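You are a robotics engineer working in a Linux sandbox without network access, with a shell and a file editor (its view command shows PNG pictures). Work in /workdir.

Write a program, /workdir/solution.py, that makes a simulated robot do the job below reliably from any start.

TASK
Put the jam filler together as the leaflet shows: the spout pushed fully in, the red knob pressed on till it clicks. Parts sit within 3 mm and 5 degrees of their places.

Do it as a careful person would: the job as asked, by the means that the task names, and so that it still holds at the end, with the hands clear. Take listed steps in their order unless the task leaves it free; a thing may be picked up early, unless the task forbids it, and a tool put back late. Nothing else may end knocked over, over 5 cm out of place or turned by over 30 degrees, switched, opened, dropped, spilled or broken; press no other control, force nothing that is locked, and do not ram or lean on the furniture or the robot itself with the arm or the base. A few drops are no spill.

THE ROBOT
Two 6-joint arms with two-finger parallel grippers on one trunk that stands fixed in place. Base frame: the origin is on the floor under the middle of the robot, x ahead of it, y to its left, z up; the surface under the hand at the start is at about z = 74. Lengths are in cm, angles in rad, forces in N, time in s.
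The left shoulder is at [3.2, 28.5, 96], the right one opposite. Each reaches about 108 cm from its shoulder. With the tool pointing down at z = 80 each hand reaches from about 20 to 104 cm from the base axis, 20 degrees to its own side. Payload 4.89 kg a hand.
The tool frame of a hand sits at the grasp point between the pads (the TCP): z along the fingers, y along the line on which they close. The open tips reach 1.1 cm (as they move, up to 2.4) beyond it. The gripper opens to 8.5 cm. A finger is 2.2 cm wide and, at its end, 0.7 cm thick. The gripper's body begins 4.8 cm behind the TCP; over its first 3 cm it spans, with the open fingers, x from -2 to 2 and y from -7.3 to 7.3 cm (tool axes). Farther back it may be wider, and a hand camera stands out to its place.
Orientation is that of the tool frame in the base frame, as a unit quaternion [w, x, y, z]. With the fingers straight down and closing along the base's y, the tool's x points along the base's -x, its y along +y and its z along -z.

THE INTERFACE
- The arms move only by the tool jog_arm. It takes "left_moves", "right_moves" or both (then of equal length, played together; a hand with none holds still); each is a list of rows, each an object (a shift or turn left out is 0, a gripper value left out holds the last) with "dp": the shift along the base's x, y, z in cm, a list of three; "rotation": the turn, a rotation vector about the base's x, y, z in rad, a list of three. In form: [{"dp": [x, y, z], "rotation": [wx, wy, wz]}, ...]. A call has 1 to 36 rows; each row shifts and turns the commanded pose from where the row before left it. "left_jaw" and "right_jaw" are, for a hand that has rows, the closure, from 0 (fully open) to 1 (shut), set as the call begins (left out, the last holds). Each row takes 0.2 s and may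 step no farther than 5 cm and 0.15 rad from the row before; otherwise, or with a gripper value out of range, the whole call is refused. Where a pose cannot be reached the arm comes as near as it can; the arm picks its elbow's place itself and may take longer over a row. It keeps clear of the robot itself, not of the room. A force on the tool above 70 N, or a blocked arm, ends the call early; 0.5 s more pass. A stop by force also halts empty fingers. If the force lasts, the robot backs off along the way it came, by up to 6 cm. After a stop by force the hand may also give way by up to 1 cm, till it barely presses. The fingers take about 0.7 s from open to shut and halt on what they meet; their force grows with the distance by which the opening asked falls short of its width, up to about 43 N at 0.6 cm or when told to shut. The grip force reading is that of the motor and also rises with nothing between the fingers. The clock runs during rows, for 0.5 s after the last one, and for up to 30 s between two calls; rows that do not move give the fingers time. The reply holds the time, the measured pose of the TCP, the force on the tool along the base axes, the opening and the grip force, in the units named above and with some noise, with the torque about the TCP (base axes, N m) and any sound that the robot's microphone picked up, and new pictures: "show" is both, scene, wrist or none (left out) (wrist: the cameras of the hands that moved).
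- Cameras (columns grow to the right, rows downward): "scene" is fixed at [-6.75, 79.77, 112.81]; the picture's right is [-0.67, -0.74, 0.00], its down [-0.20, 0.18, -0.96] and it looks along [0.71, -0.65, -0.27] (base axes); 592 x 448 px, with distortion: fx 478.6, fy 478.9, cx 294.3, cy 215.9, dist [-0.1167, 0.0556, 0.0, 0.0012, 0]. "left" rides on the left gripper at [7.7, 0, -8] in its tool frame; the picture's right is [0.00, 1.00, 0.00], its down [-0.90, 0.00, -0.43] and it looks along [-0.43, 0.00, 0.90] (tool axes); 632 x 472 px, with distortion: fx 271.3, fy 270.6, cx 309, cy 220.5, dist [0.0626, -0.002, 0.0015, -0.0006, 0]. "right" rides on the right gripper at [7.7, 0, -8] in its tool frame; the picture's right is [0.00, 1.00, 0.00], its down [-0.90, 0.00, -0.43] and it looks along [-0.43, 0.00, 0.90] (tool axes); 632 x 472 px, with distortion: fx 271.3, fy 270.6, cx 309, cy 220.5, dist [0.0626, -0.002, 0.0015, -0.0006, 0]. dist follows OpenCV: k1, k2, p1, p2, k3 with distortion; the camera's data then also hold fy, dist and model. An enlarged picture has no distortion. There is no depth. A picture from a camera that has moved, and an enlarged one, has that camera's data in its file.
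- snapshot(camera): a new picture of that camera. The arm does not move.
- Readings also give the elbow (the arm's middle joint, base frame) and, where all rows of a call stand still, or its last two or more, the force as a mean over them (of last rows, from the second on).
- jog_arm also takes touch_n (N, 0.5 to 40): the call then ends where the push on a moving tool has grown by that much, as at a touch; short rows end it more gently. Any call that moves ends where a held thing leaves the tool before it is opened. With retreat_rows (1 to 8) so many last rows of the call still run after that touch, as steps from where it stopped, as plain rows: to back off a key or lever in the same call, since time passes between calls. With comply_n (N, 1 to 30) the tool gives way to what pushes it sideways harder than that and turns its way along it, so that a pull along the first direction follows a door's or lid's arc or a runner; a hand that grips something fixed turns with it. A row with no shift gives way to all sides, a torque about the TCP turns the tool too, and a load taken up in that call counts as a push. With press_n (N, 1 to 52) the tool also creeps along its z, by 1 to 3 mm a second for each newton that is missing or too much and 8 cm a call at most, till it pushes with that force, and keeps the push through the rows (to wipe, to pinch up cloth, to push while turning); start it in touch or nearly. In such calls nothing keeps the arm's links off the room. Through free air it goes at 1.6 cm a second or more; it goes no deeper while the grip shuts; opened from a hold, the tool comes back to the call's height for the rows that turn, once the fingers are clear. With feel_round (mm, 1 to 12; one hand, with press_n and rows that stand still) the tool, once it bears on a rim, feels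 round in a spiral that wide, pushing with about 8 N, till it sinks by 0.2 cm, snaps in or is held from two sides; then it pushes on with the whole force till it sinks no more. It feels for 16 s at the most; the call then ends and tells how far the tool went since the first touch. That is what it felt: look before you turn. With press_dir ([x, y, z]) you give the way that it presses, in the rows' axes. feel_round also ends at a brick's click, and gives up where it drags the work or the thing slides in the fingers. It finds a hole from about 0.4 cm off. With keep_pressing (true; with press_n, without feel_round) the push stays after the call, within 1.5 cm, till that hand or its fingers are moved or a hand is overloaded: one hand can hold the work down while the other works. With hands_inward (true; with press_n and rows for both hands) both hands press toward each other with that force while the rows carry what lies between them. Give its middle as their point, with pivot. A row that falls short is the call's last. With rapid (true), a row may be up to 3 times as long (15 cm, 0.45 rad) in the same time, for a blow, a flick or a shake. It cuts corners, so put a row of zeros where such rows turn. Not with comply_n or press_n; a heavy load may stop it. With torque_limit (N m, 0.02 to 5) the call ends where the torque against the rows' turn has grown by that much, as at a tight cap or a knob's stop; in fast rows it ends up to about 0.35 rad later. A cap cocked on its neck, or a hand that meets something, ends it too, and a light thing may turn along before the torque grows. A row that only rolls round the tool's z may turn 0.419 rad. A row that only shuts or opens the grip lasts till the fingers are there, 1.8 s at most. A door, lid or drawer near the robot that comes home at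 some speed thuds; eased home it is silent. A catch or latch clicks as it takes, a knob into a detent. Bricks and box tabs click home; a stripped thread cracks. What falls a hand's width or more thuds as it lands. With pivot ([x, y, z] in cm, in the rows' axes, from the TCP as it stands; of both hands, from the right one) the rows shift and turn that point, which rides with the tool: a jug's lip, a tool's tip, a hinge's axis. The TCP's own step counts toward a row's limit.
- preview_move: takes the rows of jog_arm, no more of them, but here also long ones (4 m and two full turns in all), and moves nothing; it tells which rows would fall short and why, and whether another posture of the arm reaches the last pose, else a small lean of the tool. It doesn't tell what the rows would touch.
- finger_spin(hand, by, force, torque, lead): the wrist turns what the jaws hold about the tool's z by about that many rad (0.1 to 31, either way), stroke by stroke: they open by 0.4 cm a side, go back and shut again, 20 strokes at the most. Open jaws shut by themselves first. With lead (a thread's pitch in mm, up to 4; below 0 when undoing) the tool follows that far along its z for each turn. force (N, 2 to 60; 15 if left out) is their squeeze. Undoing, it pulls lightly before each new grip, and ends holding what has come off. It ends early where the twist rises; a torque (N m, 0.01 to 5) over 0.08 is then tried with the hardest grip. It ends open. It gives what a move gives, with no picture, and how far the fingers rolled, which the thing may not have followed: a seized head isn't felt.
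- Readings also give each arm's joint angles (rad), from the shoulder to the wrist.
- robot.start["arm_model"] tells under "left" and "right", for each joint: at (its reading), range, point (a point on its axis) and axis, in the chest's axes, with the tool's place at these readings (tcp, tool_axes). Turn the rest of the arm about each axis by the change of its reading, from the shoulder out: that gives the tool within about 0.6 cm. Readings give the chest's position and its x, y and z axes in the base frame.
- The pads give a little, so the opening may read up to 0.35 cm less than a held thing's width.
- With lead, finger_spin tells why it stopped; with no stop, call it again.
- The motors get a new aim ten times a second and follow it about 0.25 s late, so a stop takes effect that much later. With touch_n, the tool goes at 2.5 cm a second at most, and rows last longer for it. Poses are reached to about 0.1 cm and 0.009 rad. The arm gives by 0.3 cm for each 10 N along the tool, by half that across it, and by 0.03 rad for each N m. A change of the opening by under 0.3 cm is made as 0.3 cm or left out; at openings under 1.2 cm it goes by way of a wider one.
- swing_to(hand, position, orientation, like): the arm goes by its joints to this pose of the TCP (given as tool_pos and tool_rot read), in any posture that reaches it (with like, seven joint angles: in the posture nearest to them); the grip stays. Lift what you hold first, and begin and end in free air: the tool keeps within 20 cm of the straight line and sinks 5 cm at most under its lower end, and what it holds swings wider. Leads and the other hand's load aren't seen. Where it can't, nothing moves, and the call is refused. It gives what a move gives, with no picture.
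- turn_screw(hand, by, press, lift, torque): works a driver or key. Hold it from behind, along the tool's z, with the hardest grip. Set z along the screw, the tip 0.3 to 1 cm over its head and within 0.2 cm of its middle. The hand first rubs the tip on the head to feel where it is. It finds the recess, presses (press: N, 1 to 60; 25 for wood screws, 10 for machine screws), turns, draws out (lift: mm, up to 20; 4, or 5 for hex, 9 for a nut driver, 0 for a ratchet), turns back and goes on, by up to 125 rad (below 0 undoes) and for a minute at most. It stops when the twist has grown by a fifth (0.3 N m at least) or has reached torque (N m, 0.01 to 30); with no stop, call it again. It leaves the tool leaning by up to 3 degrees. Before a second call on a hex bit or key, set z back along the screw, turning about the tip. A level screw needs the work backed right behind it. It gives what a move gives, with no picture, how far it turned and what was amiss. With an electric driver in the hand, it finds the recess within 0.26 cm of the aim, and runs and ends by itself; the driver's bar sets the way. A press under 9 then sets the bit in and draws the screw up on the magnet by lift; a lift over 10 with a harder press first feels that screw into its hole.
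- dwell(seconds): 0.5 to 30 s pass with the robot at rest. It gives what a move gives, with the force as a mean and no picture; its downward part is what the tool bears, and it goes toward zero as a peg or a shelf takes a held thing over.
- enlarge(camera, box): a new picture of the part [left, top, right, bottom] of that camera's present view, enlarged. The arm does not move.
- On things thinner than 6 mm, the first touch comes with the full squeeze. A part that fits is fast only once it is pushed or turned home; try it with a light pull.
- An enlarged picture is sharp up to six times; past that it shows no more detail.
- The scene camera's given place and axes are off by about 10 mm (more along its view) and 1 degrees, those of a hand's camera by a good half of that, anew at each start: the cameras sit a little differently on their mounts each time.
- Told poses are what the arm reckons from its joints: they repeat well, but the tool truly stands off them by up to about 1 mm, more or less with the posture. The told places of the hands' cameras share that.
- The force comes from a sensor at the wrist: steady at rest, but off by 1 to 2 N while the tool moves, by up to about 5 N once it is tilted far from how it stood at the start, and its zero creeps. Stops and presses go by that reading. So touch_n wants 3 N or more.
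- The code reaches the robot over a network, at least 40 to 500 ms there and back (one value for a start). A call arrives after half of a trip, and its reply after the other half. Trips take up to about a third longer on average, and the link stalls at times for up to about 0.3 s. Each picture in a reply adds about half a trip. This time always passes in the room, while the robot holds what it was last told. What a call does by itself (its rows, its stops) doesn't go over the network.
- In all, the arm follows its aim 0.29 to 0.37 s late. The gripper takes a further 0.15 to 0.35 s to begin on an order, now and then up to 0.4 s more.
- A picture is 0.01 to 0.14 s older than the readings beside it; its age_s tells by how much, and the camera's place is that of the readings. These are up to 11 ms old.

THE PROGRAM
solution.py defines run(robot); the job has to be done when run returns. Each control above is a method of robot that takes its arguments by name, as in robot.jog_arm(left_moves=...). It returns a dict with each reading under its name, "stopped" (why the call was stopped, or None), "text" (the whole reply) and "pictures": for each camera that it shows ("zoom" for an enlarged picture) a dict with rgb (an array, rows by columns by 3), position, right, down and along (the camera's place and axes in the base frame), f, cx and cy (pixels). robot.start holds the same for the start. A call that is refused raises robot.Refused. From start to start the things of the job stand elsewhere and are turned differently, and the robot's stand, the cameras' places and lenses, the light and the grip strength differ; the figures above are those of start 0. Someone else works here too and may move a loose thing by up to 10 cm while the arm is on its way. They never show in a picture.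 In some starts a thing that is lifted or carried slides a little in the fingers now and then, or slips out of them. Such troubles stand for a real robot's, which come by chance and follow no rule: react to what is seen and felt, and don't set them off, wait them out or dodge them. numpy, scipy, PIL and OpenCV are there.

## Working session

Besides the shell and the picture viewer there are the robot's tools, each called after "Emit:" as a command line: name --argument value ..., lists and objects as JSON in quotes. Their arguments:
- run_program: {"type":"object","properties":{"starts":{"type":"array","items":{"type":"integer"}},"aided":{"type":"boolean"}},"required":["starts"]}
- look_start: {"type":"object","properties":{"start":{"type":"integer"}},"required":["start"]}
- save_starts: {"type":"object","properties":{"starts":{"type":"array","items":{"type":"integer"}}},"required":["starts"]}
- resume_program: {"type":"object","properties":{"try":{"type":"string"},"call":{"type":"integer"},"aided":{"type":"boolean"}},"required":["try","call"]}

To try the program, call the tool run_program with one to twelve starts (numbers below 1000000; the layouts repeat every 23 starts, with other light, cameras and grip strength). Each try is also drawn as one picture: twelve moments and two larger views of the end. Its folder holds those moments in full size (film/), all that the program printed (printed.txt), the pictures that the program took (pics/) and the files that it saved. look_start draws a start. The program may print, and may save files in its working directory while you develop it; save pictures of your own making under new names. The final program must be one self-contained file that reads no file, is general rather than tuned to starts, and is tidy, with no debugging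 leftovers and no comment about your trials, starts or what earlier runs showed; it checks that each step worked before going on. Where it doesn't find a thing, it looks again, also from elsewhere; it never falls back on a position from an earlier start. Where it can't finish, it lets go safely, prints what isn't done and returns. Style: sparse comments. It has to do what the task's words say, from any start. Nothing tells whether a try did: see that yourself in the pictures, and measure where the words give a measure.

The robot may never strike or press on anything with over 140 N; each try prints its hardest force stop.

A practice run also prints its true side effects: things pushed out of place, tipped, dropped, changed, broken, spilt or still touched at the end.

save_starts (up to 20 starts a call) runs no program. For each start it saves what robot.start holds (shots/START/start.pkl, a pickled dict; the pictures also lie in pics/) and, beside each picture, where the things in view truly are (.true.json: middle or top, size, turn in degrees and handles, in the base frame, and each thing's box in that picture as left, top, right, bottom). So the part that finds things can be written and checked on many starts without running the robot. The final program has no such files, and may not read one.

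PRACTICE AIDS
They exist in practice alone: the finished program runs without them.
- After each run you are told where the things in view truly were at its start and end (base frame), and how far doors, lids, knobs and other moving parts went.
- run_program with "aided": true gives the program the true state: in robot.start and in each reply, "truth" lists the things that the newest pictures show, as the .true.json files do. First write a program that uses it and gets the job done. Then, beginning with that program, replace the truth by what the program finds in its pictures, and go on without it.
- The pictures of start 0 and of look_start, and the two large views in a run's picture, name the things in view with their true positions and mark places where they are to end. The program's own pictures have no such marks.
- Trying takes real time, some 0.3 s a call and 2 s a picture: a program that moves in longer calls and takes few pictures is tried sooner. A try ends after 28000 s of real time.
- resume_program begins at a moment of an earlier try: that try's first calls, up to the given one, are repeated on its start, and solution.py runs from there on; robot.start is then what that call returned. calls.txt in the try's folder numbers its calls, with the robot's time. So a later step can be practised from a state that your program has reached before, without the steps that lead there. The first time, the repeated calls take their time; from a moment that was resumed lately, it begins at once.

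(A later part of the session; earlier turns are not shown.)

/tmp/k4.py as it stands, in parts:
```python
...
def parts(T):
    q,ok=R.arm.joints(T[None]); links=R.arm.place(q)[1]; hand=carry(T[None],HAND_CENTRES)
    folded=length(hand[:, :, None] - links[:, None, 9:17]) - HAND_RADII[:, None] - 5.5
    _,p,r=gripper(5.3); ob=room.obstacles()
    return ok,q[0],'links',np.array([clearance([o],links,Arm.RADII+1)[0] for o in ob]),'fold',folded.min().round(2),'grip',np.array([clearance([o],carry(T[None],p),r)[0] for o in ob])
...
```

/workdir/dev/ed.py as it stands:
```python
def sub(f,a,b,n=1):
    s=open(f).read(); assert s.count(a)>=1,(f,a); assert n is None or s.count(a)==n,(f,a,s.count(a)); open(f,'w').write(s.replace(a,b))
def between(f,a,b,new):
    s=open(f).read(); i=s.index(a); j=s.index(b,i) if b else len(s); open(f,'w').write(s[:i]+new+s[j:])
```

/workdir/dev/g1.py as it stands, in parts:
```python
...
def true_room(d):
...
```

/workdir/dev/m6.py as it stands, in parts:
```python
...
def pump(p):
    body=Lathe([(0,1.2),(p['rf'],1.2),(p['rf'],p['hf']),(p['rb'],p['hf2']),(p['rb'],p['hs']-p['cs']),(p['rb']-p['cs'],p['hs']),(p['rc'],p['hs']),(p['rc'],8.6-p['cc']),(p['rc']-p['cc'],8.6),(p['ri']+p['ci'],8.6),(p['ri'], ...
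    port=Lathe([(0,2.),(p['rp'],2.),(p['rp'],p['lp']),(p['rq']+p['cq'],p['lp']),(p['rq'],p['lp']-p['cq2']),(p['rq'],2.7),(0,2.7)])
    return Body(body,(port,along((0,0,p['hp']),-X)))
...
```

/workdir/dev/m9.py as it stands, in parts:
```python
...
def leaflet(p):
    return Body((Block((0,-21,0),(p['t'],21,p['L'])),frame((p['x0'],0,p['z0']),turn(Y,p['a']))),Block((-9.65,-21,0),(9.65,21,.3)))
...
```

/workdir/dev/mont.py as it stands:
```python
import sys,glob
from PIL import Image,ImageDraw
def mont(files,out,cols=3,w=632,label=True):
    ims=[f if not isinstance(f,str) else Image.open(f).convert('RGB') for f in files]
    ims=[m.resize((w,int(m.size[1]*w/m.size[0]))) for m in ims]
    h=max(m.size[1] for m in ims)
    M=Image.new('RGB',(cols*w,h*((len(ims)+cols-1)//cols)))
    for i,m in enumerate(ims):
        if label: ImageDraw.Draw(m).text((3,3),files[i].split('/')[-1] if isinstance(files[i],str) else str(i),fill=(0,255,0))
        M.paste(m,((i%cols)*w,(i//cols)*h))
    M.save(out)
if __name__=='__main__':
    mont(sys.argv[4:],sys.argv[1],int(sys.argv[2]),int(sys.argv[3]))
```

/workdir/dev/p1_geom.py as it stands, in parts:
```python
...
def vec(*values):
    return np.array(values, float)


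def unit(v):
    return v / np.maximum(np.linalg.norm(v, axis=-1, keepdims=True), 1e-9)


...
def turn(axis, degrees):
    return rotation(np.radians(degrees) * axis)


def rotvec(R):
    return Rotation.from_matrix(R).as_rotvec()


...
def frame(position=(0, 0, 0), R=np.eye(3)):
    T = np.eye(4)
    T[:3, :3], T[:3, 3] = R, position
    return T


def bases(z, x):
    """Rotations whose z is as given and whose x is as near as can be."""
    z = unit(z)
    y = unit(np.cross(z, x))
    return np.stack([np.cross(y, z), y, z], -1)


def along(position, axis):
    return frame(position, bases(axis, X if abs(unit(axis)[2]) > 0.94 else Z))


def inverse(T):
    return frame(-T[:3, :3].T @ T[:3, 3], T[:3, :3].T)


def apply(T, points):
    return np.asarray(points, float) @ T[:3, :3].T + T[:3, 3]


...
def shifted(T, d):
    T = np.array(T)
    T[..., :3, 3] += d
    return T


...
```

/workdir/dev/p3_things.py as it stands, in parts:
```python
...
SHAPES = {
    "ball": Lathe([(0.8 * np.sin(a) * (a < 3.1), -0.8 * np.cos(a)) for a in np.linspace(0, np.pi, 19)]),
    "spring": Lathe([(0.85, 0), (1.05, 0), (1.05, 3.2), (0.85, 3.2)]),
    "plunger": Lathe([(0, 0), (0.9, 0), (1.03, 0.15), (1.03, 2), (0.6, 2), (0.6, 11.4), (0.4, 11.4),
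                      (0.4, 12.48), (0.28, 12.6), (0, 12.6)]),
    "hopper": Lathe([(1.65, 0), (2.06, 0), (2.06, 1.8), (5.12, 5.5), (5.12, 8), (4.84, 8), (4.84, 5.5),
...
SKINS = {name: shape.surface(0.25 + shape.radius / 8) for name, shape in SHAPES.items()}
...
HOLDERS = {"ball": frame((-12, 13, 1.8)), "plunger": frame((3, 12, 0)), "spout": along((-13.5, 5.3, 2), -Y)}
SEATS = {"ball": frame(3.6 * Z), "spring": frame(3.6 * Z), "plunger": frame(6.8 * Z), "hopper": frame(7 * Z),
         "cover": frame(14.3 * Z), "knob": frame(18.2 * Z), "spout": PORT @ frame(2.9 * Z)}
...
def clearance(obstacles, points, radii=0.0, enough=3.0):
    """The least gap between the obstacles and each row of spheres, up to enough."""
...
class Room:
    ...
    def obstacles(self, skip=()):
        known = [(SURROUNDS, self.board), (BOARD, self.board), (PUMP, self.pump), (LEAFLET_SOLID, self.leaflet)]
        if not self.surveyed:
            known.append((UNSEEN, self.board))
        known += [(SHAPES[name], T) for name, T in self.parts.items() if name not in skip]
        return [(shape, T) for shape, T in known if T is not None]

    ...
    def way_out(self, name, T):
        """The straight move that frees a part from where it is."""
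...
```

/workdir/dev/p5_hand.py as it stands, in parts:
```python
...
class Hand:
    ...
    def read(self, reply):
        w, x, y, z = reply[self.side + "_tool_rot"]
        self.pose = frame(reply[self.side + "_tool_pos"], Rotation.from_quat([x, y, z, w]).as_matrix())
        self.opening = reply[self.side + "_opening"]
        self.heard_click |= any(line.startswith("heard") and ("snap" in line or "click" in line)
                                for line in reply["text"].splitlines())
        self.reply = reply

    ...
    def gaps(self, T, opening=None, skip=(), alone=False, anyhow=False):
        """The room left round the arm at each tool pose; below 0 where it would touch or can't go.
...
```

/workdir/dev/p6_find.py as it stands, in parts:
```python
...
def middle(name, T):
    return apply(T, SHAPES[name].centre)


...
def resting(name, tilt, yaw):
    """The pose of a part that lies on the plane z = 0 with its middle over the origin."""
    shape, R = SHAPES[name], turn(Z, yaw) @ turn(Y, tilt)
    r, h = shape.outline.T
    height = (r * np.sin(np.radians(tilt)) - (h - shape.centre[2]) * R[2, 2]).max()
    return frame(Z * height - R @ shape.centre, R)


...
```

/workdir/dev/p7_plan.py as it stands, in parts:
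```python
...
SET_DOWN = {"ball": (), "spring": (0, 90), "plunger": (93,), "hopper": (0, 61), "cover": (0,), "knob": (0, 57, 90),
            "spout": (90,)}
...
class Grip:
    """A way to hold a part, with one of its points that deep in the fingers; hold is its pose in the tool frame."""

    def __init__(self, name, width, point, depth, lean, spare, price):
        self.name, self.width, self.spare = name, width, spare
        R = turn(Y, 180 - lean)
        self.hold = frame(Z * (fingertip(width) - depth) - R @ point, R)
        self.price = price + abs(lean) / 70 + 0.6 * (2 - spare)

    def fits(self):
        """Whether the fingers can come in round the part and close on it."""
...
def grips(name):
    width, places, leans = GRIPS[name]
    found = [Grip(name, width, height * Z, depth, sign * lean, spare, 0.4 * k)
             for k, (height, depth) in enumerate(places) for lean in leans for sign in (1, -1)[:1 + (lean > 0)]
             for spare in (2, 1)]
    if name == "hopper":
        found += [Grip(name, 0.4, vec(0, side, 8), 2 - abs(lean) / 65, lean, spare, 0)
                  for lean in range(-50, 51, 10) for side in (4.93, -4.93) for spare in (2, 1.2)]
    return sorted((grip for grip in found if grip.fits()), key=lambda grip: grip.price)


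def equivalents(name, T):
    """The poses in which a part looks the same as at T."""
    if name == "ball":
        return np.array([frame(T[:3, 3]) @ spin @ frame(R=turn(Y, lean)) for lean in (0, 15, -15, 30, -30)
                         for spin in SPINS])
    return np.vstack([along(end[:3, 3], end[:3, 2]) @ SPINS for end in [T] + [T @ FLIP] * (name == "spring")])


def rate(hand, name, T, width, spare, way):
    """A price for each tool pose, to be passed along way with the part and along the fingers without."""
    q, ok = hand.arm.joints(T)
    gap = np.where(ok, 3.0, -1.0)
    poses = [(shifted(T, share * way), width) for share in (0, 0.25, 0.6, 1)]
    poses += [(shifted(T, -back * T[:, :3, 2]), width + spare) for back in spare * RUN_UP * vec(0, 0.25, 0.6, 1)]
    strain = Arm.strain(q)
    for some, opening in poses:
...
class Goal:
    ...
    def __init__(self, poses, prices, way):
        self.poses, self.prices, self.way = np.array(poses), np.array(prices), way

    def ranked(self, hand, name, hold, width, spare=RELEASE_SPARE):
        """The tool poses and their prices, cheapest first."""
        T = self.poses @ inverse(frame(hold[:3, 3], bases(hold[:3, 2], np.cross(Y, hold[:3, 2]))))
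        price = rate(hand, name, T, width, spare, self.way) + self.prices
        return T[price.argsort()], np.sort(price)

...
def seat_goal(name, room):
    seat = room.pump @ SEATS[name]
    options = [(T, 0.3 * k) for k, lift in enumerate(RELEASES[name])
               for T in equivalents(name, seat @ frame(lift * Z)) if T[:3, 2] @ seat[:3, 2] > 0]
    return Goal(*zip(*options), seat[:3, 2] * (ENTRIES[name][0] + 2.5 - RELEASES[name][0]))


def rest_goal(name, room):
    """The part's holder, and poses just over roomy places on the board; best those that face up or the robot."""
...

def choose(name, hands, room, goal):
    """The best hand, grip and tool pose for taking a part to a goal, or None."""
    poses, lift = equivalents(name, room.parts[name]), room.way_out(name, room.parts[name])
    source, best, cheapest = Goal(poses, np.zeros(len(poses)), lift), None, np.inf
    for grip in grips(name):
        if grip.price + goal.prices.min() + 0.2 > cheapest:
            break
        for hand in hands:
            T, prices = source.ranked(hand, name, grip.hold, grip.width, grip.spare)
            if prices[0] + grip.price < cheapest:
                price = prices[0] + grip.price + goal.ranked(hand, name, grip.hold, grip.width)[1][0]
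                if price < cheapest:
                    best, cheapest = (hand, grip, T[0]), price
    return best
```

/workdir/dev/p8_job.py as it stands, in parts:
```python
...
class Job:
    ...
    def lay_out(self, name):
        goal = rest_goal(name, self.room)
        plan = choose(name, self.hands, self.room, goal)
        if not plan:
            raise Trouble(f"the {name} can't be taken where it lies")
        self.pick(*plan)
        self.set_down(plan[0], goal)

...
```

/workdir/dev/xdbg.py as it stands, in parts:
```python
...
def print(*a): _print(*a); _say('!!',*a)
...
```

Emit:
run_program --starts '[264,265,266,267,268,269,270]'

```text
start 264: the program ran to its end; ended at 605 s after 234 calls; force stops 0; side effects: none; picture: runs/052_start264/film.png
truly, at the start (base frame, cm): valve ball middle [64.0, -3.0, 77.0], turned -90.0 degrees; return spring middle [74.7, -1.3, 76.8], turned -100.0 degrees; plunger middle [79.0, -4.0, 81.5], turned -90.0 degrees; jam hopper middle [80.8, -39.3, 79.2], turned 27.0 degrees; hopper cover middle [64.7, -42.9, 76.4], turned -119.0 degrees; filling spout middle [62.6, -14.9, 77.2], turned 180.0 degrees; palm knob middle [79.7, 2.0, 76.7], turned 10.0 degrees; leaflet middle [71.7, 34.5, 87.3], turned -88.0 degrees; filler board middle [71.5, -16.0, 75.7], turned -90.0 degrees; filler pump middle [74.5, -16.0, 79.5], turned -90.0 degrees
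truly, at the end (base frame, cm): valve ball middle [76.0, -16.0, 78.8], turned -101.0 degrees; return spring middle [76.0, -16.0, 80.4], turned 106.0 degrees; plunger middle [76.0, -16.0, 88.3], turned -100.0 degrees; jam hopper middle [76.0, -16.1, 86.2], turned -2.0 degrees; hopper cover middle [76.1, -16.0, 90.9], turned -89.0 degrees; filling spout middle [68.9, -16.0, 79.7], turned 72.0 degrees; palm knob middle [76.0, -16.0, 95.0], turned 82.0 degrees; leaflet middle [71.7, 34.5, 87.3], turned -88.0 degrees

start 265: the program ran to its end; ended at 864 s after 280 calls; force stops 0; side effects: none; picture: runs/052_start265/film.png
truly, at the start (base frame, cm): valve ball middle [69.0, -3.0, 77.0], turned -90.0 degrees; return spring middle [84.8, 9.8, 76.8], turned 114.0 degrees; plunger middle [84.0, -4.0, 81.5], turned -90.0 degrees; jam hopper middle [95.4, -33.8, 77.7], turned 102.0 degrees; hopper cover middle [66.4, -40.4, 76.4], turned 10.0 degrees; filling spout middle [67.5, -14.9, 77.2], turned 177.0 degrees; palm knob middle [79.9, 14.5, 75.7], turned -109.0 degrees; leaflet middle [78.8, 36.8, 87.3], turned -86.0 degrees; filler pump middle [79.5, -16.0, 79.5], turned -90.0 degrees; filler board middle [76.5, -16.0, 75.7], turned -90.0 degrees
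truly, at the end (base frame, cm): valve ball middle [81.0, -16.1, 78.8], turned 168.0 degrees; return spring middle [81.1, -16.1, 80.4], turned 93.0 degrees; plunger middle [81.0, -16.0, 88.3], turned -100.0 degrees; jam hopper middle [81.0, -16.0, 86.2], turned 13.0 degrees; hopper cover middle [81.0, -16.0, 90.9], turned 28.0 degrees; filling spout middle [73.9, -16.0, 79.7], turned -22.0 degrees; palm knob middle [81.0, -16.0, 95.0], turned 53.0 degrees
no clear way for the hopper
the cover slipped out of the fingers

start 266: the program ran to its end; ended at 612 s after 227 calls; force stops 0; side effects: none; picture: runs/052_start266/film.png
truly, at the start (base frame, cm): valve ball middle [69.0, -3.0, 77.0], turned -90.0 degrees; return spring middle [79.2, -0.5, 76.8], turned -106.0 degrees; plunger middle [84.0, -4.0, 81.5], turned -90.0 degrees; jam hopper middle [87.3, -33.1, 79.2], turned -141.0 degrees; hopper cover middle [67.0, -42.6, 76.2], turned -47.0 degrees; filling spout middle [67.5, -14.9, 77.2], turned 175.0 degrees; palm knob middle [86.5, 9.8, 76.7], turned -164.0 degrees; leaflet middle [75.6, 36.6, 87.3], turned -90.0 degrees; filler pump middle [79.5, -16.0, 79.5], turned -90.0 degrees; filler board middle [76.5, -16.0, 75.7], turned -90.0 degrees
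truly, at the end (base frame, cm): valve ball middle [81.0, -16.1, 78.8], turned 151.0 degrees; return spring middle [81.0, -16.0, 80.4], turned -100.0 degrees; plunger middle [81.0, -16.0, 88.3], turned -100.0 degrees; jam hopper middle [81.1, -16.0, 86.2], turned -124.0 degrees; hopper cover middle [81.1, -15.9, 90.9], turned -12.0 degrees; filling spout middle [73.9, -16.0, 79.7], turned 72.0 degrees; palm knob middle [81.0, -16.0, 95.0], turned 166.0 degrees; leaflet middle [75.6, 36.6, 87.3], turned -90.0 degrees

start 267: the program ran to its end; ended at 593 s after 227 calls; force stops 0; side effects: none; picture: runs/052_start267/film.png
truly, at the start (base frame, cm): valve ball middle [69.0, 2.0, 77.0], turned -90.0 degrees; return spring middle [90.5, 8.1, 75.6], turned -7.0 degrees; plunger middle [84.0, 1.0, 81.5], turned -90.0 degrees; jam hopper middle [88.9, -28.7, 79.2], turned -45.0 degrees; hopper cover middle [69.1, -31.3, 76.6], turned -177.0 degrees; filling spout middle [67.5, -9.9, 77.2], turned 171.0 degrees; palm knob middle [82.8, 10.9, 76.7], turned 25.0 degrees; leaflet middle [79.6, 39.4, 87.3], turned -96.0 degrees; filler pump middle [79.5, -11.0, 79.5], turned -90.0 degrees; filler board middle [76.5, -11.0, 75.7], turned -90.0 degrees
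truly, at the end (base frame, cm): valve ball middle [81.0, -11.1, 78.8], turned -102.0 degrees; return spring middle [81.0, -11.1, 80.4], turned -36.0 degrees; jam hopper middle [81.0, -11.0, 86.2], turned -27.0 degrees; hopper cover middle [81.1, -11.0, 90.9], turned -167.0 degrees; filling spout middle [73.9, -11.0, 79.7], turned -8.0 degrees; palm knob middle [81.0, -11.0, 95.0], turned 15.0 degrees

start 268: the program ran to its end; ended at 596 s after 144 calls; force stops 0; side effects: none; picture: runs/052_start268/film.png
truly, at the start (base frame, cm): valve ball middle [69.0, -3.0, 77.0], turned -90.0 degrees; return spring middle [83.2, 13.4, 75.2], turned -10.0 degrees; plunger middle [84.0, -4.0, 81.5], turned -90.0 degrees; jam hopper middle [83.6, -49.6, 77.7], turned 23.0 degrees; hopper cover middle [65.3, -37.4, 76.6], turned 74.0 degrees; filling spout middle [67.5, -14.9, 77.2], turned 172.0 degrees; palm knob middle [62.0, -23.0, 75.5], turned 135.0 degrees
truly, at the end (base frame, cm): valve ball middle [81.0, -16.0, 78.8], turned -100.0 degrees; return spring middle [78.5, 12.8, 75.0], turned -91.0 degrees; plunger middle [84.0, -4.0, 81.5], turned -90.0 degrees; jam hopper middle [83.6, -49.6, 77.7], turned 23.0 degrees; hopper cover middle [65.3, -37.4, 76.6], turned 74.0 degrees; filling spout middle [67.5, -14.9, 77.2], turned 172.0 degrees; palm knob middle [62.0, -23.0, 75.5], turned 135.0 degrees
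the spring slipped out of the fingers
the spring can't be taken where it lies
the spring can't be taken where it lies
the spring can't be taken where it lies
the spring can't be taken where it lies
the spring can't be taken where it lies
the spring can't be taken where it lies
Stopped: the spring could not be fitted. Not fitted: spring, plunger, hopper, cover, knob, spout.

start 269: the program ran to its end; ended at 645 s after 246 calls; force stops 0; side effects: none; picture: runs/052_start269/film.png
truly, at the start (base frame, cm): valve ball middle [64.0, 2.0, 77.0], turned -90.0 degrees; return spring middle [70.4, 9.8, 76.8], turned 45.0 degrees; plunger middle [79.0, 1.0, 81.5], turned -90.0 degrees; jam hopper middle [80.4, -27.8, 79.2], turned -169.0 degrees; hopper cover middle [61.9, -39.0, 76.2], turned 27.0 degrees; filling spout middle [62.5, -9.9, 77.2], turned 174.0 degrees; palm knob middle [89.1, 3.1, 75.7], turned 20.0 degrees; leaflet middle [76.4, 39.4, 87.3], turned -91.0 degrees; filler pump middle [74.5, -11.0, 79.5], turned -90.0 degrees; filler board middle [71.5, -11.0, 75.7], turned -90.0 degrees
truly, at the end (base frame, cm): valve ball middle [76.0, -11.0, 78.8], turned -110.0 degrees; return spring middle [76.0, -11.0, 80.4], turned 29.0 degrees; plunger middle [76.1, -11.0, 88.3], turned -100.0 degrees; jam hopper middle [76.0, -11.0, 86.2], turned -160.0 degrees; hopper cover middle [76.1, -11.0, 90.9], turned 55.0 degrees; filling spout middle [68.9, -11.0, 79.7], turned 71.0 degrees; palm knob middle [76.1, -11.0, 95.0], turned -154.0 degrees; leaflet middle [76.4, 39.4, 87.3], turned -91.0 degrees

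start 270: the program ran to its end; ended at 745 s after 261 calls; force stops 0; side effects: none; picture: runs/052_start270/film.png
truly, at the start (base frame, cm): valve ball middle [64.0, 7.0, 77.0], turned -90.0 degrees; return spring middle [69.8, 4.3, 76.8], turned 1.0 degrees; plunger middle [79.0, 6.0, 81.5], turned -90.0 degrees; jam hopper middle [89.6, -25.6, 77.7], turned 145.0 degrees; hopper cover middle [63.2, -28.7, 76.6], turned -23.0 degrees; filling spout middle [62.5, -4.9, 77.2], turned 177.0 degrees; palm knob middle [68.2, 24.0, 75.7], turned 166.0 degrees; leaflet middle [74.9, 46.6, 87.3], turned -92.0 degrees; filler pump middle [74.5, -6.0, 79.5], turned -90.0 degrees; filler board middle [71.5, -6.0, 75.7], turned -90.0 degrees
truly, at the end (base frame, cm): valve ball middle [76.0, -6.1, 78.8], turned -29.0 degrees; return spring middle [76.0, -6.1, 80.4], turned -29.0 degrees; plunger middle [76.0, -6.1, 88.3], turned -99.0 degrees; jam hopper middle [76.0, -6.1, 86.2], turned -64.0 degrees; hopper cover middle [76.0, -6.0, 90.9], turned 2.0 degrees; filling spout middle [68.9, -6.0, 79.7], turned -21.0 degrees; palm knob middle [76.0, -6.1, 95.0], turned -135.0 degrees
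```

```bash
cd /workdir; ls runs/052_start268/pics/*zoom.png | tail -16 | tr '\n' ' '; python3 dev/mont.py /tmp/b.png 4 450 $(ls runs/052_start268/pics/*zoom.png | tail -24 | head -12)
```

```text
runs/052_start268/pics/131_zoom.png runs/052_start268/pics/134_zoom.png runs/052_start268/pics/137_zoom.png runs/052_start268/pics/139_zoom.png runs/052_start268/pics/142_zoom.png runs/052_start268/pics/145_zoom.png runs/052_start268/pics/147_zoom.png runs/052_start268/pics/150_zoom.png runs/052_start268/pics/152_zoom.png runs/052_start268/pics/155_zoom.png runs/052_start268/pics/159_zoom.png runs/052_start268/pics/162_zoom.png runs/052_start268/pics/165_zoom.png runs/052_start268/pics/168_zoom.png runs/052_start268/pics/171_zoom.png runs/052_start268/pics/173_zoom.png 
```

View /tmp/b.png

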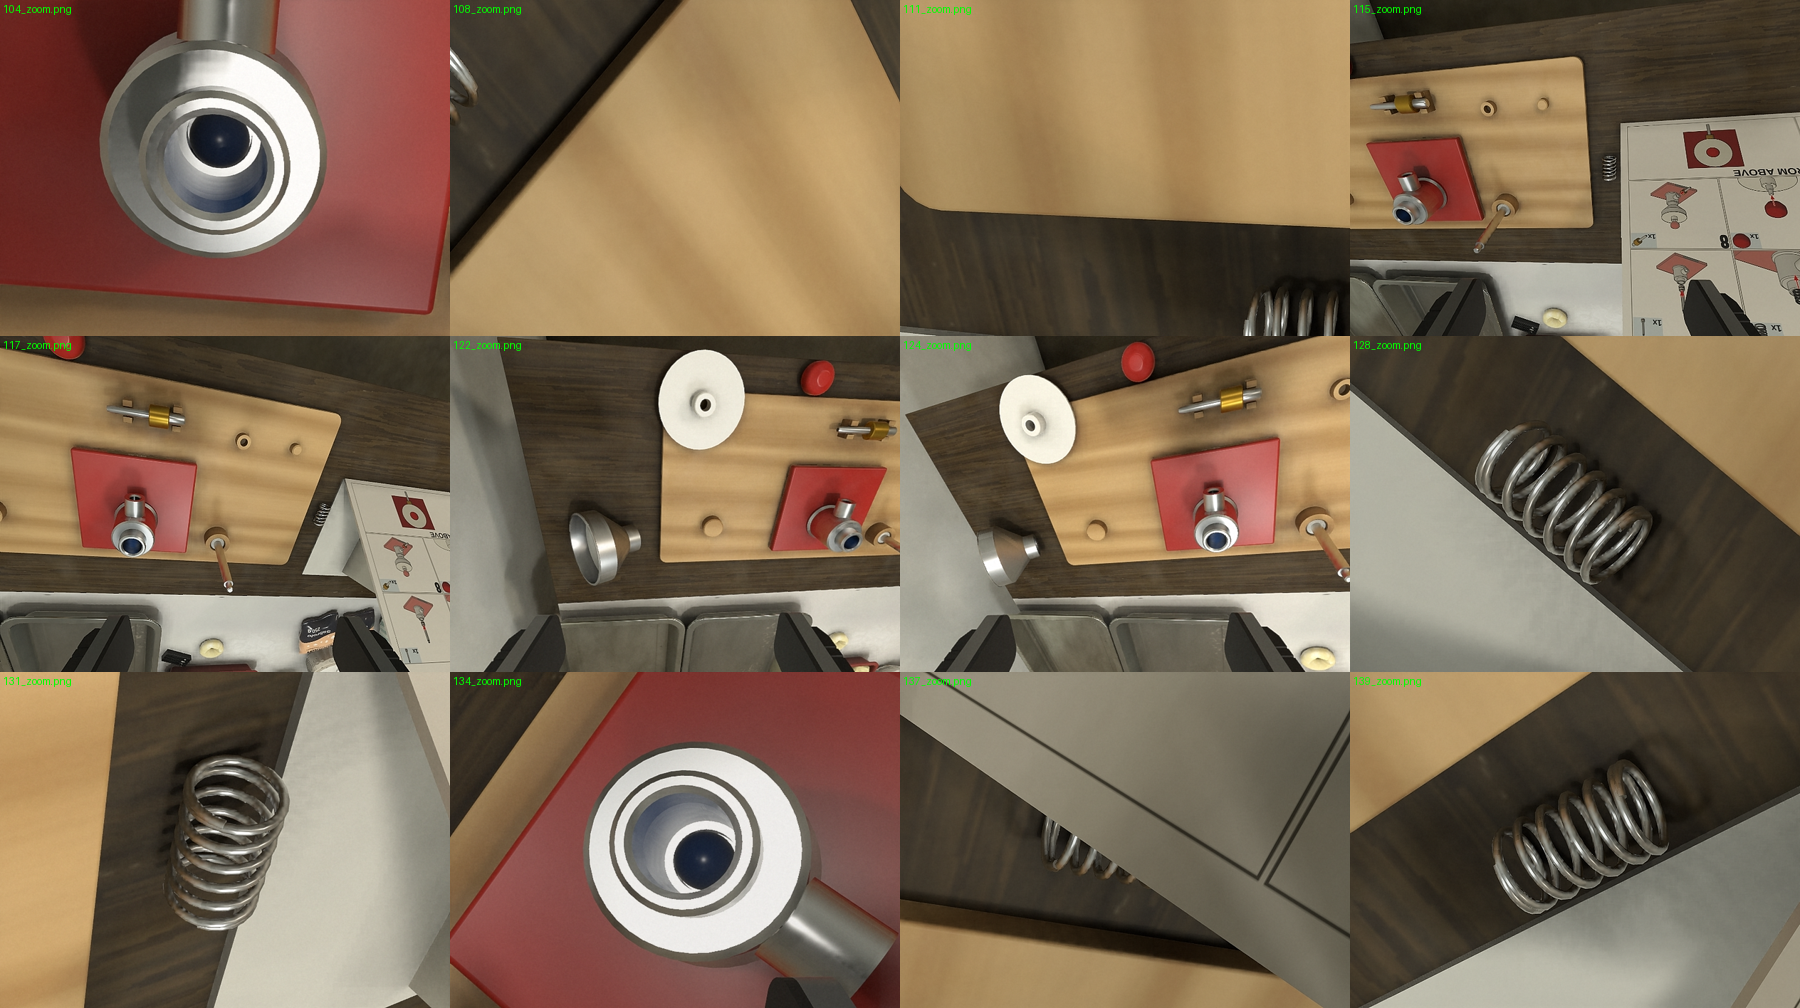

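```bash
cd /workdir/dev; cat > g8.py <<'E'
exec(open('/workdir/dev/g1.py').read().split("def show")[0])
def setup(lay,name):
    d=[x for x in sorted(glob.glob('/workdir/runs/01[78]*')) if int(x.split('start')[1])%23==lay][0]
    room=true_room(d); L,R=Hand(Rb,'left',room),Hand(Rb,'right',room); L.other,R.other=R,L
    for n in SHAPES:
        if n==name: break
        room.parts[n]=room.pump@SEATS[n]
    return room,L,R
# start, direction of travel
WALLS=dict(bfront=((-20.5,-8,-1.2),X),bback=((14,15,-1.2),-X),bback2=((14,-2,-1.2),-X),bleft=((-14,33,-1.2),-Y),gutterB=((-3,28.3,-1.2),-Y),gutterE=((-3,28,-1.2),Y),gutterE2=((4,28,-1.2),Y),
 bright=((0,-35,-1.2),Y),pfront=((-12,-6,0),X),pleft=((-4,13,0),-Y),pright=((-3,-13,0),Y),trays=((13,-8,-1.2),X),back=((15,15,-1.2),X),foot=((-17,38,-1.2),X),barrel=((-3.5,-5,1.5),unit(vec(3.5,5,0))),peg=((-4,-18,0),X))
def against(room,name,tilt,start,way,flip):
    yaw=np.degrees(np.arctan2(way[1],way[0]))+flip
    T=shifted(resting(name,tilt,yaw),apply(room.board,start)); P=SKINS[name]; obs=room.obstacles((name,))
    up=apply(T,P)[:,2]>apply(T,P)[:,2].min()+.12
    f=lambda T:clearance(obs,apply(T,P[up]))
    for _ in range(400):
        if f(shifted(T,.05*way))<.03: break
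        T=shifted(T,.05*way)
    return T,f(T)
if __name__=='__main__':
  for spec in sys.argv[2:]:
    name,tilt,flip=spec.split(':'); out=[]
    for k,(start,way) in WALLS.items():
        room,L,R=setup(int(sys.argv[1]),name); T,g=against(room,name,int(tilt),start,way,int(flip))
        if g<-.1: continue
        room.parts[name]=T
        p=choose(name,(L,R),room,seat_goal(name,room))
        s='' 
        if not p and SET_DOWN[name] or not p and name in HOLDERS: p=choose(name,(L,R),room,rest_goal(name,room)); s='r'
        out.append(f"{k}:{s}{p[1].price:.1f}" if p else f"{k}:NONE")
    print(spec,' '.join(out),flush=True)
E
cd ..; (python3 -W ignore dev/g8.py 15 ball:0:0 spring:90:90 knob:90:90 knob:137:90 > /tmp/a.txt 2>&1 & python3 -W ignore dev/g8.py 15 knob:137:0 knob:137:180 plunger:93:90 spout:90:90 > /tmp/b.txt 2>&1; wait); cat /tmp/a.txt /tmp/b.txt
```

```text
Still running in the background as job /tmp/bash_jobs.1000/0feba8a371fb (pid 16187).
```

```bash
cat /tmp/a.txt /tmp/b.txt
```

```text
ball:0:0 bback:NONE bback2:NONE bleft:NONE gutterB:NONE gutterE:0.8 gutterE2:NONE pfront:NONE pleft:NONE pright:NONE trays:NONE back:NONE foot:0.8 barrel:NONE peg:NONE
spring:90:90 bback:NONE bback2:NONE bleft:r2.1 gutterB:NONE gutterE:NONE gutterE2:r2.7 bright:NONE pfront:r2.1 pleft:r2.1 pright:r2.1 trays:NONE back:NONE foot:NONE barrel:NONE peg:r2.0
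knob:90:90 bfront:1.7 bback:NONE bback2:2.4 bleft:1.8 gutterB:NONE gutterE:NONE gutterE2:NONE bright:1.8 pfront:1.8 pleft:1.9 pright:1.8 trays:NONE back:NONE foot:NONE barrel:NONE peg:1.8
knob:137:90 bfront:r2.4 bback:NONE bback2:r3.1 bleft:r2.3 gutterB:NONE gutterE:NONE gutterE2:NONE bright:r2.4 pfront:r2.5 pleft:r2.7 pright:r2.5 trays:NONE back:NONE foot:NONE barrel:NONE peg:2.2
knob:137:0 bfront:1.7 bback:2.1 bback2:r2.7 bleft:1.1 gutterB:2.1 gutterE:NONE gutterE2:r3.5 bright:2.1 pfront:r2.3 pleft:r2.7 pright:r2.4 trays:r2.4 back:NONE foot:r2.3 barrel:r3.1 peg:2.8
knob:137:180 bfront:0.9 bback:r2.8 bback2:r3.7 bleft:1.1 gutterB:r2.5 gutterE:r1.8 gutterE2:r1.8 bright:r1.7 pfront:1.5 pleft:1.3 pright:1.1 trays:2.2 back:NONE foot:1.1 barrel:1.4 peg:1.3
plunger:93:90 bback:NONE bback2:NONE gutterB:NONE gutterE:NONE gutterE2:r3.1 bright:NONE pright:NONE trays:NONE back:NONE foot:NONE barrel:NONE peg:NONE
spout:90:90 bfront:NONE bback:NONE bback2:NONE bleft:NONE gutterB:NONE gutterE:NONE gutterE2:NONE bright:NONE pfront:NONE pleft:NONE pright:NONE trays:NONE back:NONE foot:NONE barrel:NONE peg:NONE
```

```bash
cd /workdir/dev; python3 - <<'E'
from ed import *
sub('p7_plan.py','''    def __init__(self, name, width, point, depth, lean, spare, price):
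        self.name, self.width, self.spare = name, width, spare
        R = turn(Y, 180 - lean)
''','''    def __init__(self, name, width, point, depth, lean, spare, price, slant=0):
        self.name, self.width, self.spare = name, width, spare
        R = turn(Y, 180 - lean) @ turn(X, slant)
''')
sub('p7_plan.py','''                  for lean in range(-50, 51, 10) for side in (4.93, -4.93) for spare in (2, 1.2)]
    return sorted((grip for grip in found if grip.fits()), key=lambda grip: grip.price)
''','''                  for lean in range(-50, 51, 10) for side in (4.93, -4.93) for spare in (2, 1.2)]
    if name == "ball":
        found += [Grip(name, width, side * X, depth, 0, 1, 2 - depth) for side in (0.55, -0.55) for _, depth in places]
    return sorted((grip for grip in found if grip.fits()), key=lambda grip: grip.price)


@functools.lru_cache(None)
def slant_grips(name):
    """Grips that close aslant or end to end: only good for getting a part away from an edge that it lies along."""
    found, centre = [], SHAPES[name].centre
    if name == "spring":
        found = [Grip(name, 3.2, centre + side * X, depth, 0, spare, abs(side) - depth + 1, 90)
                 for side in (0, 0.5, -0.5) for depth in (0.7, 0.3) for spare in (2, 1)]
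    if name == "knob":
        found = [Grip(name, width, centre, depth, lean, 1.2, 1 - depth, sign * slant)
                 for slant, width in ((22, 3.7), (45, 3.7), (90, 3.1)) for sign in (1, -1) for depth in (1.0, 0.4)
                 for lean in (range(-180, 180, 15) if slant < 90 else (0,))]
    return sorted((grip for grip in found if grip.fits()), key=lambda grip: grip.price)
''')
sub('p7_plan.py','''        T = self.poses @ inverse(frame(hold[:3, 3], bases(hold[:3, 2], np.cross(Y, hold[:3, 2]))))
''','''        axis = hold[:3, 2]
        T = self.poses @ inverse(frame(hold[:3, 3], bases(axis, np.cross(Y, axis) if abs(axis[1]) < 0.9 else Z)))
''')
sub('p7_plan.py','def choose(name, hands, room, goal):','def choose(name, hands, room, goal, kind=grips):')
sub('p7_plan.py','    for grip in grips(name):\n','    for grip in kind(name):\n')
sub('p8_job.py','''        plan = choose(name, self.hands, self.room, goal)
        if not plan:
            raise''','''        plan = choose(name, self.hands, self.room, goal) or choose(name, self.hands, self.room, goal, slant_grips)
        if not plan:
            raise''')
sub('g8.py','''        out.append(''','''        if not p: p=choose(name,(L,R),room,rest_goal(name,room),slant_grips); s=f's{np.degrees(np.arcsin(p[1].hold[1,2])):.0f}/' if p else ''
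        out.append(''')
E
grep -n "def bases" -A8 p1_geom.py; cd ..; (timeout 570 python3 -W ignore dev/g8.py 15 ball:0:0 spring:90:90 knob:90:90 > /tmp/a.txt 2>&1 & timeout 570 python3 -W ignore dev/g8.py 15 knob:137:90 knob:137:0 > /tmp/b.txt 2>&1; wait); cat /tmp/a.txt /tmp/b.txt
```

```text
55:def bases(z, x):
56-    """Rotations whose z is as given and whose x is as near as can be."""
57-    z = unit(z)
58-    y = unit(np.cross(z, x))
59-    return np.stack([np.cross(y, z), y, z], -1)
60-
61-
62-def along(position, axis):
63-    return frame(position, bases(axis, X if abs(unit(axis)[2]) > 0.94 else Z))
ball:0:0 bback:NONE bback2:2.3 bleft:2.3 gutterB:2.5 gutterE:0.8 gutterE2:NONE pfront:2.3 pleft:2.3 pright:2.3 trays:2.5 back:NONE foot:0.8 barrel:2.5 peg:2.3
spring:90:90 bback:s-90/0.8 bback2:s-90/0.8 bleft:r2.1 gutterB:s-90/0.8 gutterE:NONE gutterE2:r2.7 bright:NONE pfront:r2.1 pleft:r2.1 pright:r2.1 trays:s-90/1.2 back:NONE foot:s-90/0.8 barrel:NONE peg:r2.0
knob:137:90 bfront:r2.4 bback:s45/2.2 bback2:r3.1 bleft:r2.3 gutterB:s45/2.4 gutterE:s45/3.0 gutterE2:s-45/2.2 bright:r2.4 pfront:r2.5 pleft:r2.7 pright:r2.5 trays:s22/3.2 back:NONE foot:s22/2.6 barrel:s-45/2.2 peg:2.2
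```

```bash
cd /workdir; cat > /tmp/e3.py <<'E'
exec(open('/workdir/dev/g8.py').read().split("if __name__")[0])
for name,tilt,flip,k in (('spring',90,90,'gutterE'),('spring',90,90,'bright'),('ball',0,0,'bback'),('ball',0,0,'gutterE2')):
    room,L,R=setup(15,name); T,g=against(room,name,tilt,*WALLS[k],flip); room.parts[name]=T
    print(name,k,(middle(name,T)-room.board[:3,3]).round(2),'leaflet',(room.leaflet-room.board)[:3,3].round(1),np.degrees(rotvec(room.leaflet[:3,:3])).round(1),room.way_out(name,T))
    poses=equivalents(name,T)
    for grip in (slant_grips(name) or grips(name))[:12]:
        a=grip.hold[:3,2]; P=poses@inverse(frame(grip.hold[:3,3],bases(a,np.cross(Y,a) if abs(a[1])<.9 else Z)))
        s=''
        for h in (L,R):
            g=[h.gaps(Q,o,(name,),alone=True) for Q,o in ((P,grip.width),(P,grip.width+grip.spare),(shifted(P,room.way_out(name,T)),grip.width),(shifted(P,-3*grip.spare*P[:,:3,2]),grip.width+grip.spare))]
            i=np.min(g,0).argmax(); s+=f' {h.side} {np.array(g)[:,i].round(2)} z{P[i,:3,2].round(1)}'
        print('  ',grip.hold[:3,3].round(1),grip.spare,s)
E
python3 -W ignore /tmp/e3.py
```

```text
spring gutterE [-2.99 30.4  -0.15] leaflet [ 1.  51.4 -1.2] [0.  0.  0.1] [0.  0.  1.5]
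   [-0.   1.6  1.7] 2  left [-0.19 -0.15 -0.05  3.  ] z[ 0.   0.6 -0.8] right [-0.19 -0.15 -0.05  3.  ] z[ 0.   0.6 -0.8]
   [-0.   1.6  2.1] 2  left [ 0.11 -0.16 -0.06  3.  ] z[ 0.   0.6 -0.8] right [ 0.01 -0.05  0.02  1.3 ] z[ 0.   0.8 -0.6]
   [0.5 1.6 1.7] 2  left [-0.36 -0.11  0.18  2.34] z[ 0.   0.5 -0.9] right [-0.36 -0.11  0.18  2.34] z[ 0.   0.5 -0.9]
   [-0.5  1.6  1.7] 2  left [-0.36 -0.11  0.18  2.34] z[-0.   0.5 -0.9] right [-0.36 -0.11  0.18  2.34] z[-0.   0.5 -0.9]
   [-0.   1.6  1.7] 1  left [-0.19 -0.11 -0.05  0.86] z[ 0.   0.6 -0.8] right [-0.19 -0.11 -0.05  0.86] z[ 0.   0.6 -0.8]
   [0.5 1.6 2.1] 2  left [-0.01  0.09  0.17  2.57] z[ 0.   0.5 -0.9] right [-0.01  0.09  0.17  2.57] z[ 0.   0.5 -0.9]
   [-0.5  1.6  2.1] 2  left [-0.01  0.09  0.17  2.57] z[-0.   0.5 -0.9] right [-0.01  0.09  0.17  2.57] z[-0.   0.5 -0.9]
   [-0.   1.6  2.1] 1  left [ 0.11  0.2  -0.06  1.04] z[ 0.   0.6 -0.8] right [0.01 0.09 0.02 1.34] z[ 0.   0.8 -0.6]
   [0.5 1.6 1.7] 1  left [-0.36 -0.26  0.18  0.88] z[ 0.   0.5 -0.9] right [-0.36 -0.26  0.18  0.88] z[ 0.   0.5 -0.9]
   [-0.5  1.6  1.7] 1  left [-0.36 -0.26  0.18  0.88] z[-0.   0.5 -0.9] right [-0.11 -0.02 -0.25  0.91] z[ 0.   0.8 -0.6]
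   [0.5 1.6 2.1] 1  left [-0.01  0.09  0.17  0.98] z[ 0.   0.5 -0.9] right [-0.01  0.09  0.17  0.98] z[ 0.   0.5 -0.9]
   [-0.5  1.6  2.1] 1  left [-0.01  0.09  0.17  0.98] z[-0.   0.5 -0.9] right [-0.01  0.09  0.17  0.98] z[-0.   0.5 -0.9]
spring bright [ -0.02 -35.    -0.15] leaflet [ 1.  51.4 -1.2] [0.  0.  0.1] [0. 0. 5.]
   [-0.   1.6  1.7] 2  left [-9. -9. -9. -9.] z[ 0. -0.  1.] right [-1.09 -1.19 -1.14 -0.43] z[-0.  -0.6 -0.8]
   [-0.   1.6  2.1] 2  left [-9. -9. -9. -9.] z[ 0. -0.  1.] right [-1.12 -1.13 -0.93 -0.76] z[-0.  -0.5 -0.9]
   [0.5 1.6 1.7] 2  left [-9. -9. -9. -9.] z[ 0. -0.  1.] right [-1.09 -1.13 -1.09 -0.78] z[-0.  -0.5 -0.9]
   [-0.5  1.6  1.7] 2  left [-9. -9. -9. -9.] z[ 0. -0.  1.] right [-1.09 -1.13 -1.09 -0.78] z[-0.  -0.5 -0.9]
   [-0.   1.6  1.7] 1  left [-9. -9. -9. -9.] z[ 0. -0.  1.] right [-1.09 -1.16 -1.14 -0.93] z[-0.  -0.6 -0.8]
   [0.5 1.6 2.1] 2  left [-9. -9. -9. -9.] z[ 0. -0.  1.] right [-1.07 -1.15 -0.93 -0.53] z[-0.  -0.5 -0.9]
   [-0.5  1.6  2.1] 2  left [-9. -9. -9. -9.] z[ 0. -0.  1.] right [-1.07 -1.15 -0.93 -0.53] z[-0.  -0.5 -0.9]
   [-0.   1.6  2.1] 1  left [-9. -9. -9. -9.] z[ 0. -0.  1.] right [-1.12 -1.11 -0.93 -1.12] z[-0.  -0.5 -0.9]
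   [0.5 1.6 1.7] 1  left [-9. -9. -9. -9.] z[ 0. -0.  1.] right [-0.51 -0.51 -0.53 -0.96] z[-0.   0.2 -1. ]
   [-0.5  1.6  1.7] 1  left [-9. -9. -9. -9.] z[ 0. -0.  1.] right [-0.51 -0.51 -0.53 -0.96] z[ 0.   0.2 -1. ]
   [0.5 1.6 2.1] 1  left [-9. -9. -9. -9.] z[ 0. -0.  1.] right [-0.57 -0.57 -0.59 -1.02] z[-0.   0.2 -1. ]
   [-0.5  1.6  2.1] 1  left [-9. -9. -9. -9.] z[ 0. -0.  1.] right [-0.57 -0.57 -0.59 -1.02] z[ 0.   0.2 -1. ]
ball bback [ 8.86 14.99 -0.4 ] leaflet [ 1.  51.4 -1.2] [0.  0.  0.1] [0.  0.  2.5]
   [0. 0. 2.] 2  left [-0.57 -0.57  0.3   0.05] z[ 0.2  0.2 -1. ] right [-0.76 -0.63 -0.42 -0.69] z[ 0.2 -0.1 -1. ]
   [0.  0.  2.1] 2  left [-0.81 -0.81  0.25  0.21] z[ 0.2  0.1 -1. ] right [-0.65 -0.65 -0.4  -0.71] z[ 0.2 -0.1 -1. ]
   [0. 0. 2.] 1  left [-0.57 -0.57  0.3  -0.22] z[ 0.2  0.2 -1. ] right [-0.76 -0.72 -0.42 -0.65] z[ 0.2 -0.1 -1. ]
   [0.  0.  2.3] 2  left [-0.71 -0.71 -0.38  1.03] z[ 0.4 -0.3 -0.9] right [-0.66 -0.6   0.66  1.84] z[ 0.3 -0.4 -0.9]
   [0.  0.  2.1] 1  left [-0.81 -0.81  0.25 -0.29] z[ 0.2  0.1 -1. ] right [-0.65 -0.65 -0.4  -0.65] z[ 0.2 -0.1 -1. ]
   [0.  0.  2.3] 1  left [-0.71 -0.71 -0.38  0.46] z[ 0.4 -0.3 -0.9] right [-0.66 -0.62  0.66  1.16] z[ 0.3 -0.4 -0.9]
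   [0.6 0.  2. ] 1  left [-0.74 -0.74 -0.16  0.63] z[ 0.4 -0.3 -0.9] right [-0.49 -0.58 -0.08 -0.45] z[ 0.2 -0.1 -1. ]
   [-0.6  0.   2. ] 1  left [-0.74 -0.74 -0.16  0.63] z[ 0.4 -0.3 -0.9] right [-0.49 -0.58 -0.08 -0.45] z[ 0.2 -0.1 -1. ]
   [0.6 0.  2.1] 1  left [-0.62 -0.62 -0.1   0.67] z[ 0.4 -0.3 -0.9] right [-0.43 -0.43 -0.07 -0.46] z[ 0.2 -0.1 -1. ]
   [-0.6  0.   2.1] 1  left [-0.62 -0.62 -0.1   0.67] z[ 0.4 -0.3 -0.9] right [-0.43 -0.43 -0.07 -0.46] z[ 0.2 -0.1 -1. ]
   [0.6 0.  2.3] 1  left [-0.92 -0.92 -0.76  0.16] z[ 0.4 -0.3 -0.9] right [-0.4  -0.43  0.28  1.08] z[ 0.3 -0.4 -0.9]
   [-0.6  0.   2.3] 1  left [-0.67 -0.67 -0.13 -0.73] z[ 0.2  0.1 -1. ] right [-0.4  -0.43  0.28  1.08] z[ 0.3 -0.4 -0.9]
ball gutterE2 [ 4.01 28.   -0.4 ] leaflet [ 1.  51.4 -1.2] [0.  0.  0.1] [0.  0.  3.5]
   [0. 0. 2.] 2  left [-0.67 -0.67 -0.61  0.94] z[ 0.1  0.5 -0.9] right [-0.5  -0.43  1.5   0.81] z[-0.1  0.5 -0.9]
   [0.  0.  2.1] 2  left [-0.6  -0.6  -0.62  0.95] z[ 0.1  0.5 -0.9] right [-0.44 -0.35  1.45  0.81] z[-0.1  0.5 -0.9]
   [0. 0. 2.] 1  left [-0.67 -0.67 -0.61  0.68] z[ 0.1  0.5 -0.9] right [-0.5  -0.64  1.5   0.89] z[-0.1  0.5 -0.9]
   [0.  0.  2.3] 2  left [-0.6  -0.39 -0.04  0.85] z[ 0.   0.3 -1. ] right [-0.51 -0.27  1.41  0.81] z[-0.1  0.5 -0.9]
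   [0.  0.  2.1] 1  left [-0.6  -0.6  -0.62  0.71] z[ 0.1  0.5 -0.9] right [-0.44 -0.58  1.45  0.88] z[-0.1  0.5 -0.9]
   [0.  0.  2.3] 1  left [-0.52 -0.52 -0.63  0.74] z[ 0.1  0.5 -0.9] right [-0.51 -0.52  1.41  0.86] z[-0.1  0.5 -0.9]
   [0.6 0.  2. ] 1  left [-0.56 -0.56  0.82 -0.45] z[ 0.1  0.5 -0.9] right [-0.41 -0.46 -0.32  1.02] z[-0.1  0.5 -0.9]
   [-0.6  0.   2. ] 1  left [-0.63 -0.63  0.46  0.76] z[ 0.   0.3 -1. ] right [-0.41 -0.46  1.25  0.82] z[-0.1  0.5 -0.9]
   [0.6 0.  2.1] 1  left [-0.67 -0.67 -0.23  0.99] z[ 0.1  0.5 -0.9] right [-0.28 -0.48 -0.28  1.04] z[ 0.   0.5 -0.9]
   [-0.6  0.   2.1] 1  left [-0.56 -0.56  0.46  0.81] z[ 0.   0.3 -1. ] right [-0.41 -0.49  1.22  0.81] z[-0.1  0.5 -0.9]
   [0.6 0.  2.3] 1  left [-0.6  -0.6  -0.22  1.08] z[ 0.1  0.5 -0.9] right [-0.4  -0.41 -0.24  1.28] z[-0.1  0.5 -0.9]
   [-0.6  0.   2.3] 1  left [-0.52 -0.62  0.46  0.79] z[ 0.   0.3 -1. ] right [-0.4  -0.41  1.18  0.81] z[-0.1  0.5 -0.9]
```

```bash
cd /workdir; sed -i 's/P=SKINS\[name\]; obs/P=SHAPES[name].surface(.1); obs/' dev/g8.py; cat > /tmp/e4.py <<'E'
exec(open('/workdir/dev/g8.py').read().split("if __name__")[0])
for x in (-9,-6,-2.5,1,5,8):
  for dy in (0,.15):
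    room,L,R=setup(15,'spring'); T=shifted(resting('spring',90,1),apply(room.leaflet,(x,-21.73+dy,0))); room.parts['spring']=T
    goal=rest_goal('spring',room); p=choose('spring',(L,R),room,goal) or choose('spring',(L,R),room,goal,slant_grips)
    print((middle('spring',T)-room.board[:3,3]).round(2),p and (p[0].side,p[1].width,p[1].hold[:3,3].round(1),p[1].spare,p[2][:3,2].round(1)),flush=True)
E
python3 -W ignore /tmp/e4.py; cat dev/mkresume.py; grep -n "" runs/052_start268/calls.txt | sed -n 68,90p
```

```text
[-7.94 29.71 -0.15] ('right', 2.1, array([-1.5,  0. ,  4.1]), 1, array([ 0.8,  0. , -0.6]))
[-7.94 29.86 -0.15] ('right', 2.1, array([-1.5,  0. ,  4.1]), 1, array([ 0.8,  0. , -0.6]))
[-4.94 29.71 -0.15] ('left', 3.2, array([0.5, 1.6, 2.1]), 2, array([-0. ,  0.3, -0.9]))
[-4.94 29.86 -0.15] None
[-1.44 29.71 -0.15] ('right', 3.2, array([-0. ,  1.6,  2.1]), 2, array([-0. ,  0.5, -0.9]))
[-1.44 29.86 -0.15] ('right', 3.2, array([-0. ,  1.6,  2.1]), 2, array([-0. ,  0.5, -0.9]))
[ 2.06 29.72 -0.15] ('left', 2.1, array([2.3, 0. , 2.3]), 1, array([-0. ,  0.3, -0.9]))
[ 2.06 29.87 -0.15] ('left', 2.1, array([2.3, 0. , 2.3]), 1, array([-0. ,  0.3, -0.9]))
[ 6.06 29.72 -0.15] ('right', 2.1, array([-2.3,  0. ,  2.5]), 1, array([ 0.1,  0.3, -0.9]))
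[ 6.06 29.87 -0.15] ('right', 2.1, array([-2.3,  0. ,  2.5]), 1, array([ 0.1,  0.3, -0.9]))
[ 9.06 29.73 -0.15] None
[ 9.06 29.88 -0.15] None
import pickle,sys,numpy as np
# mkresume.py dump.pkl done,names [seated,names]
d=pickle.load(open(sys.argv[1],'rb')); done=sys.argv[2].split(','); on=done+(sys.argv[3].split(',') if len(sys.argv)>3 else [])
s=f'''

def _run(robot):
    for c in('left','right','scene'): robot.start['pictures'][c]=robot.snapshot(camera=c)['pictures'][c]
    job=Job(robot); room=job.room; _S['job']=job
    room.board=np.array({d["board"].tolist()}); room.pump=np.array({d["pump"].tolist()}); room.leaflet=np.array({d["leaflet"].tolist()})
    room.parts={{k:np.array(v) for k,v in { {k:v.tolist() for k,v in d["parts"].items()} }.items()}}; room.surveyed=True
    for n in {on}: room.parts[n]=room.pump@SEATS[n]
    job.done={on}; job.find_board=lambda:None
    job.survey(); job.done={done}
    for n in {on[len(done):]}:
        if job.fitted(n): job.done.append(n)
    for n in SHAPES:
        if n not in job.done: job.fit(n)
    job.left.park(); job.right.park()
'''
open('/workdir/dev/x11.py','w').write(s)
68:68 163.2 s enlarge
69:69 168.1 s jog_arm
70:70 172.7 s jog_arm
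71:71 172.8 s enlarge
72:72 200.0 s jog_arm
73:73 207.8 s jog_arm
74:74 207.8 s enlarge
75:75 209.6 s jog_arm
76:76 212.3 s jog_arm
77:77 214.1 s jog_arm
78:78 215.6 s jog_arm
79:79 219.6 s jog_arm
80:80 220.9 s jog_arm
81:81 224.0 s jog_arm
82:82 227.3 s jog_arm
83:83 227.4 s enlarge
84:84 231.9 s jog_arm
85:85 236.6 s jog_arm
86:86 236.7 s enlarge
87:87 242.4 s jog_arm
88:88 247.5 s jog_arm
89:89 247.6 s enlarge
90:90 256.8 s jog_arm
```

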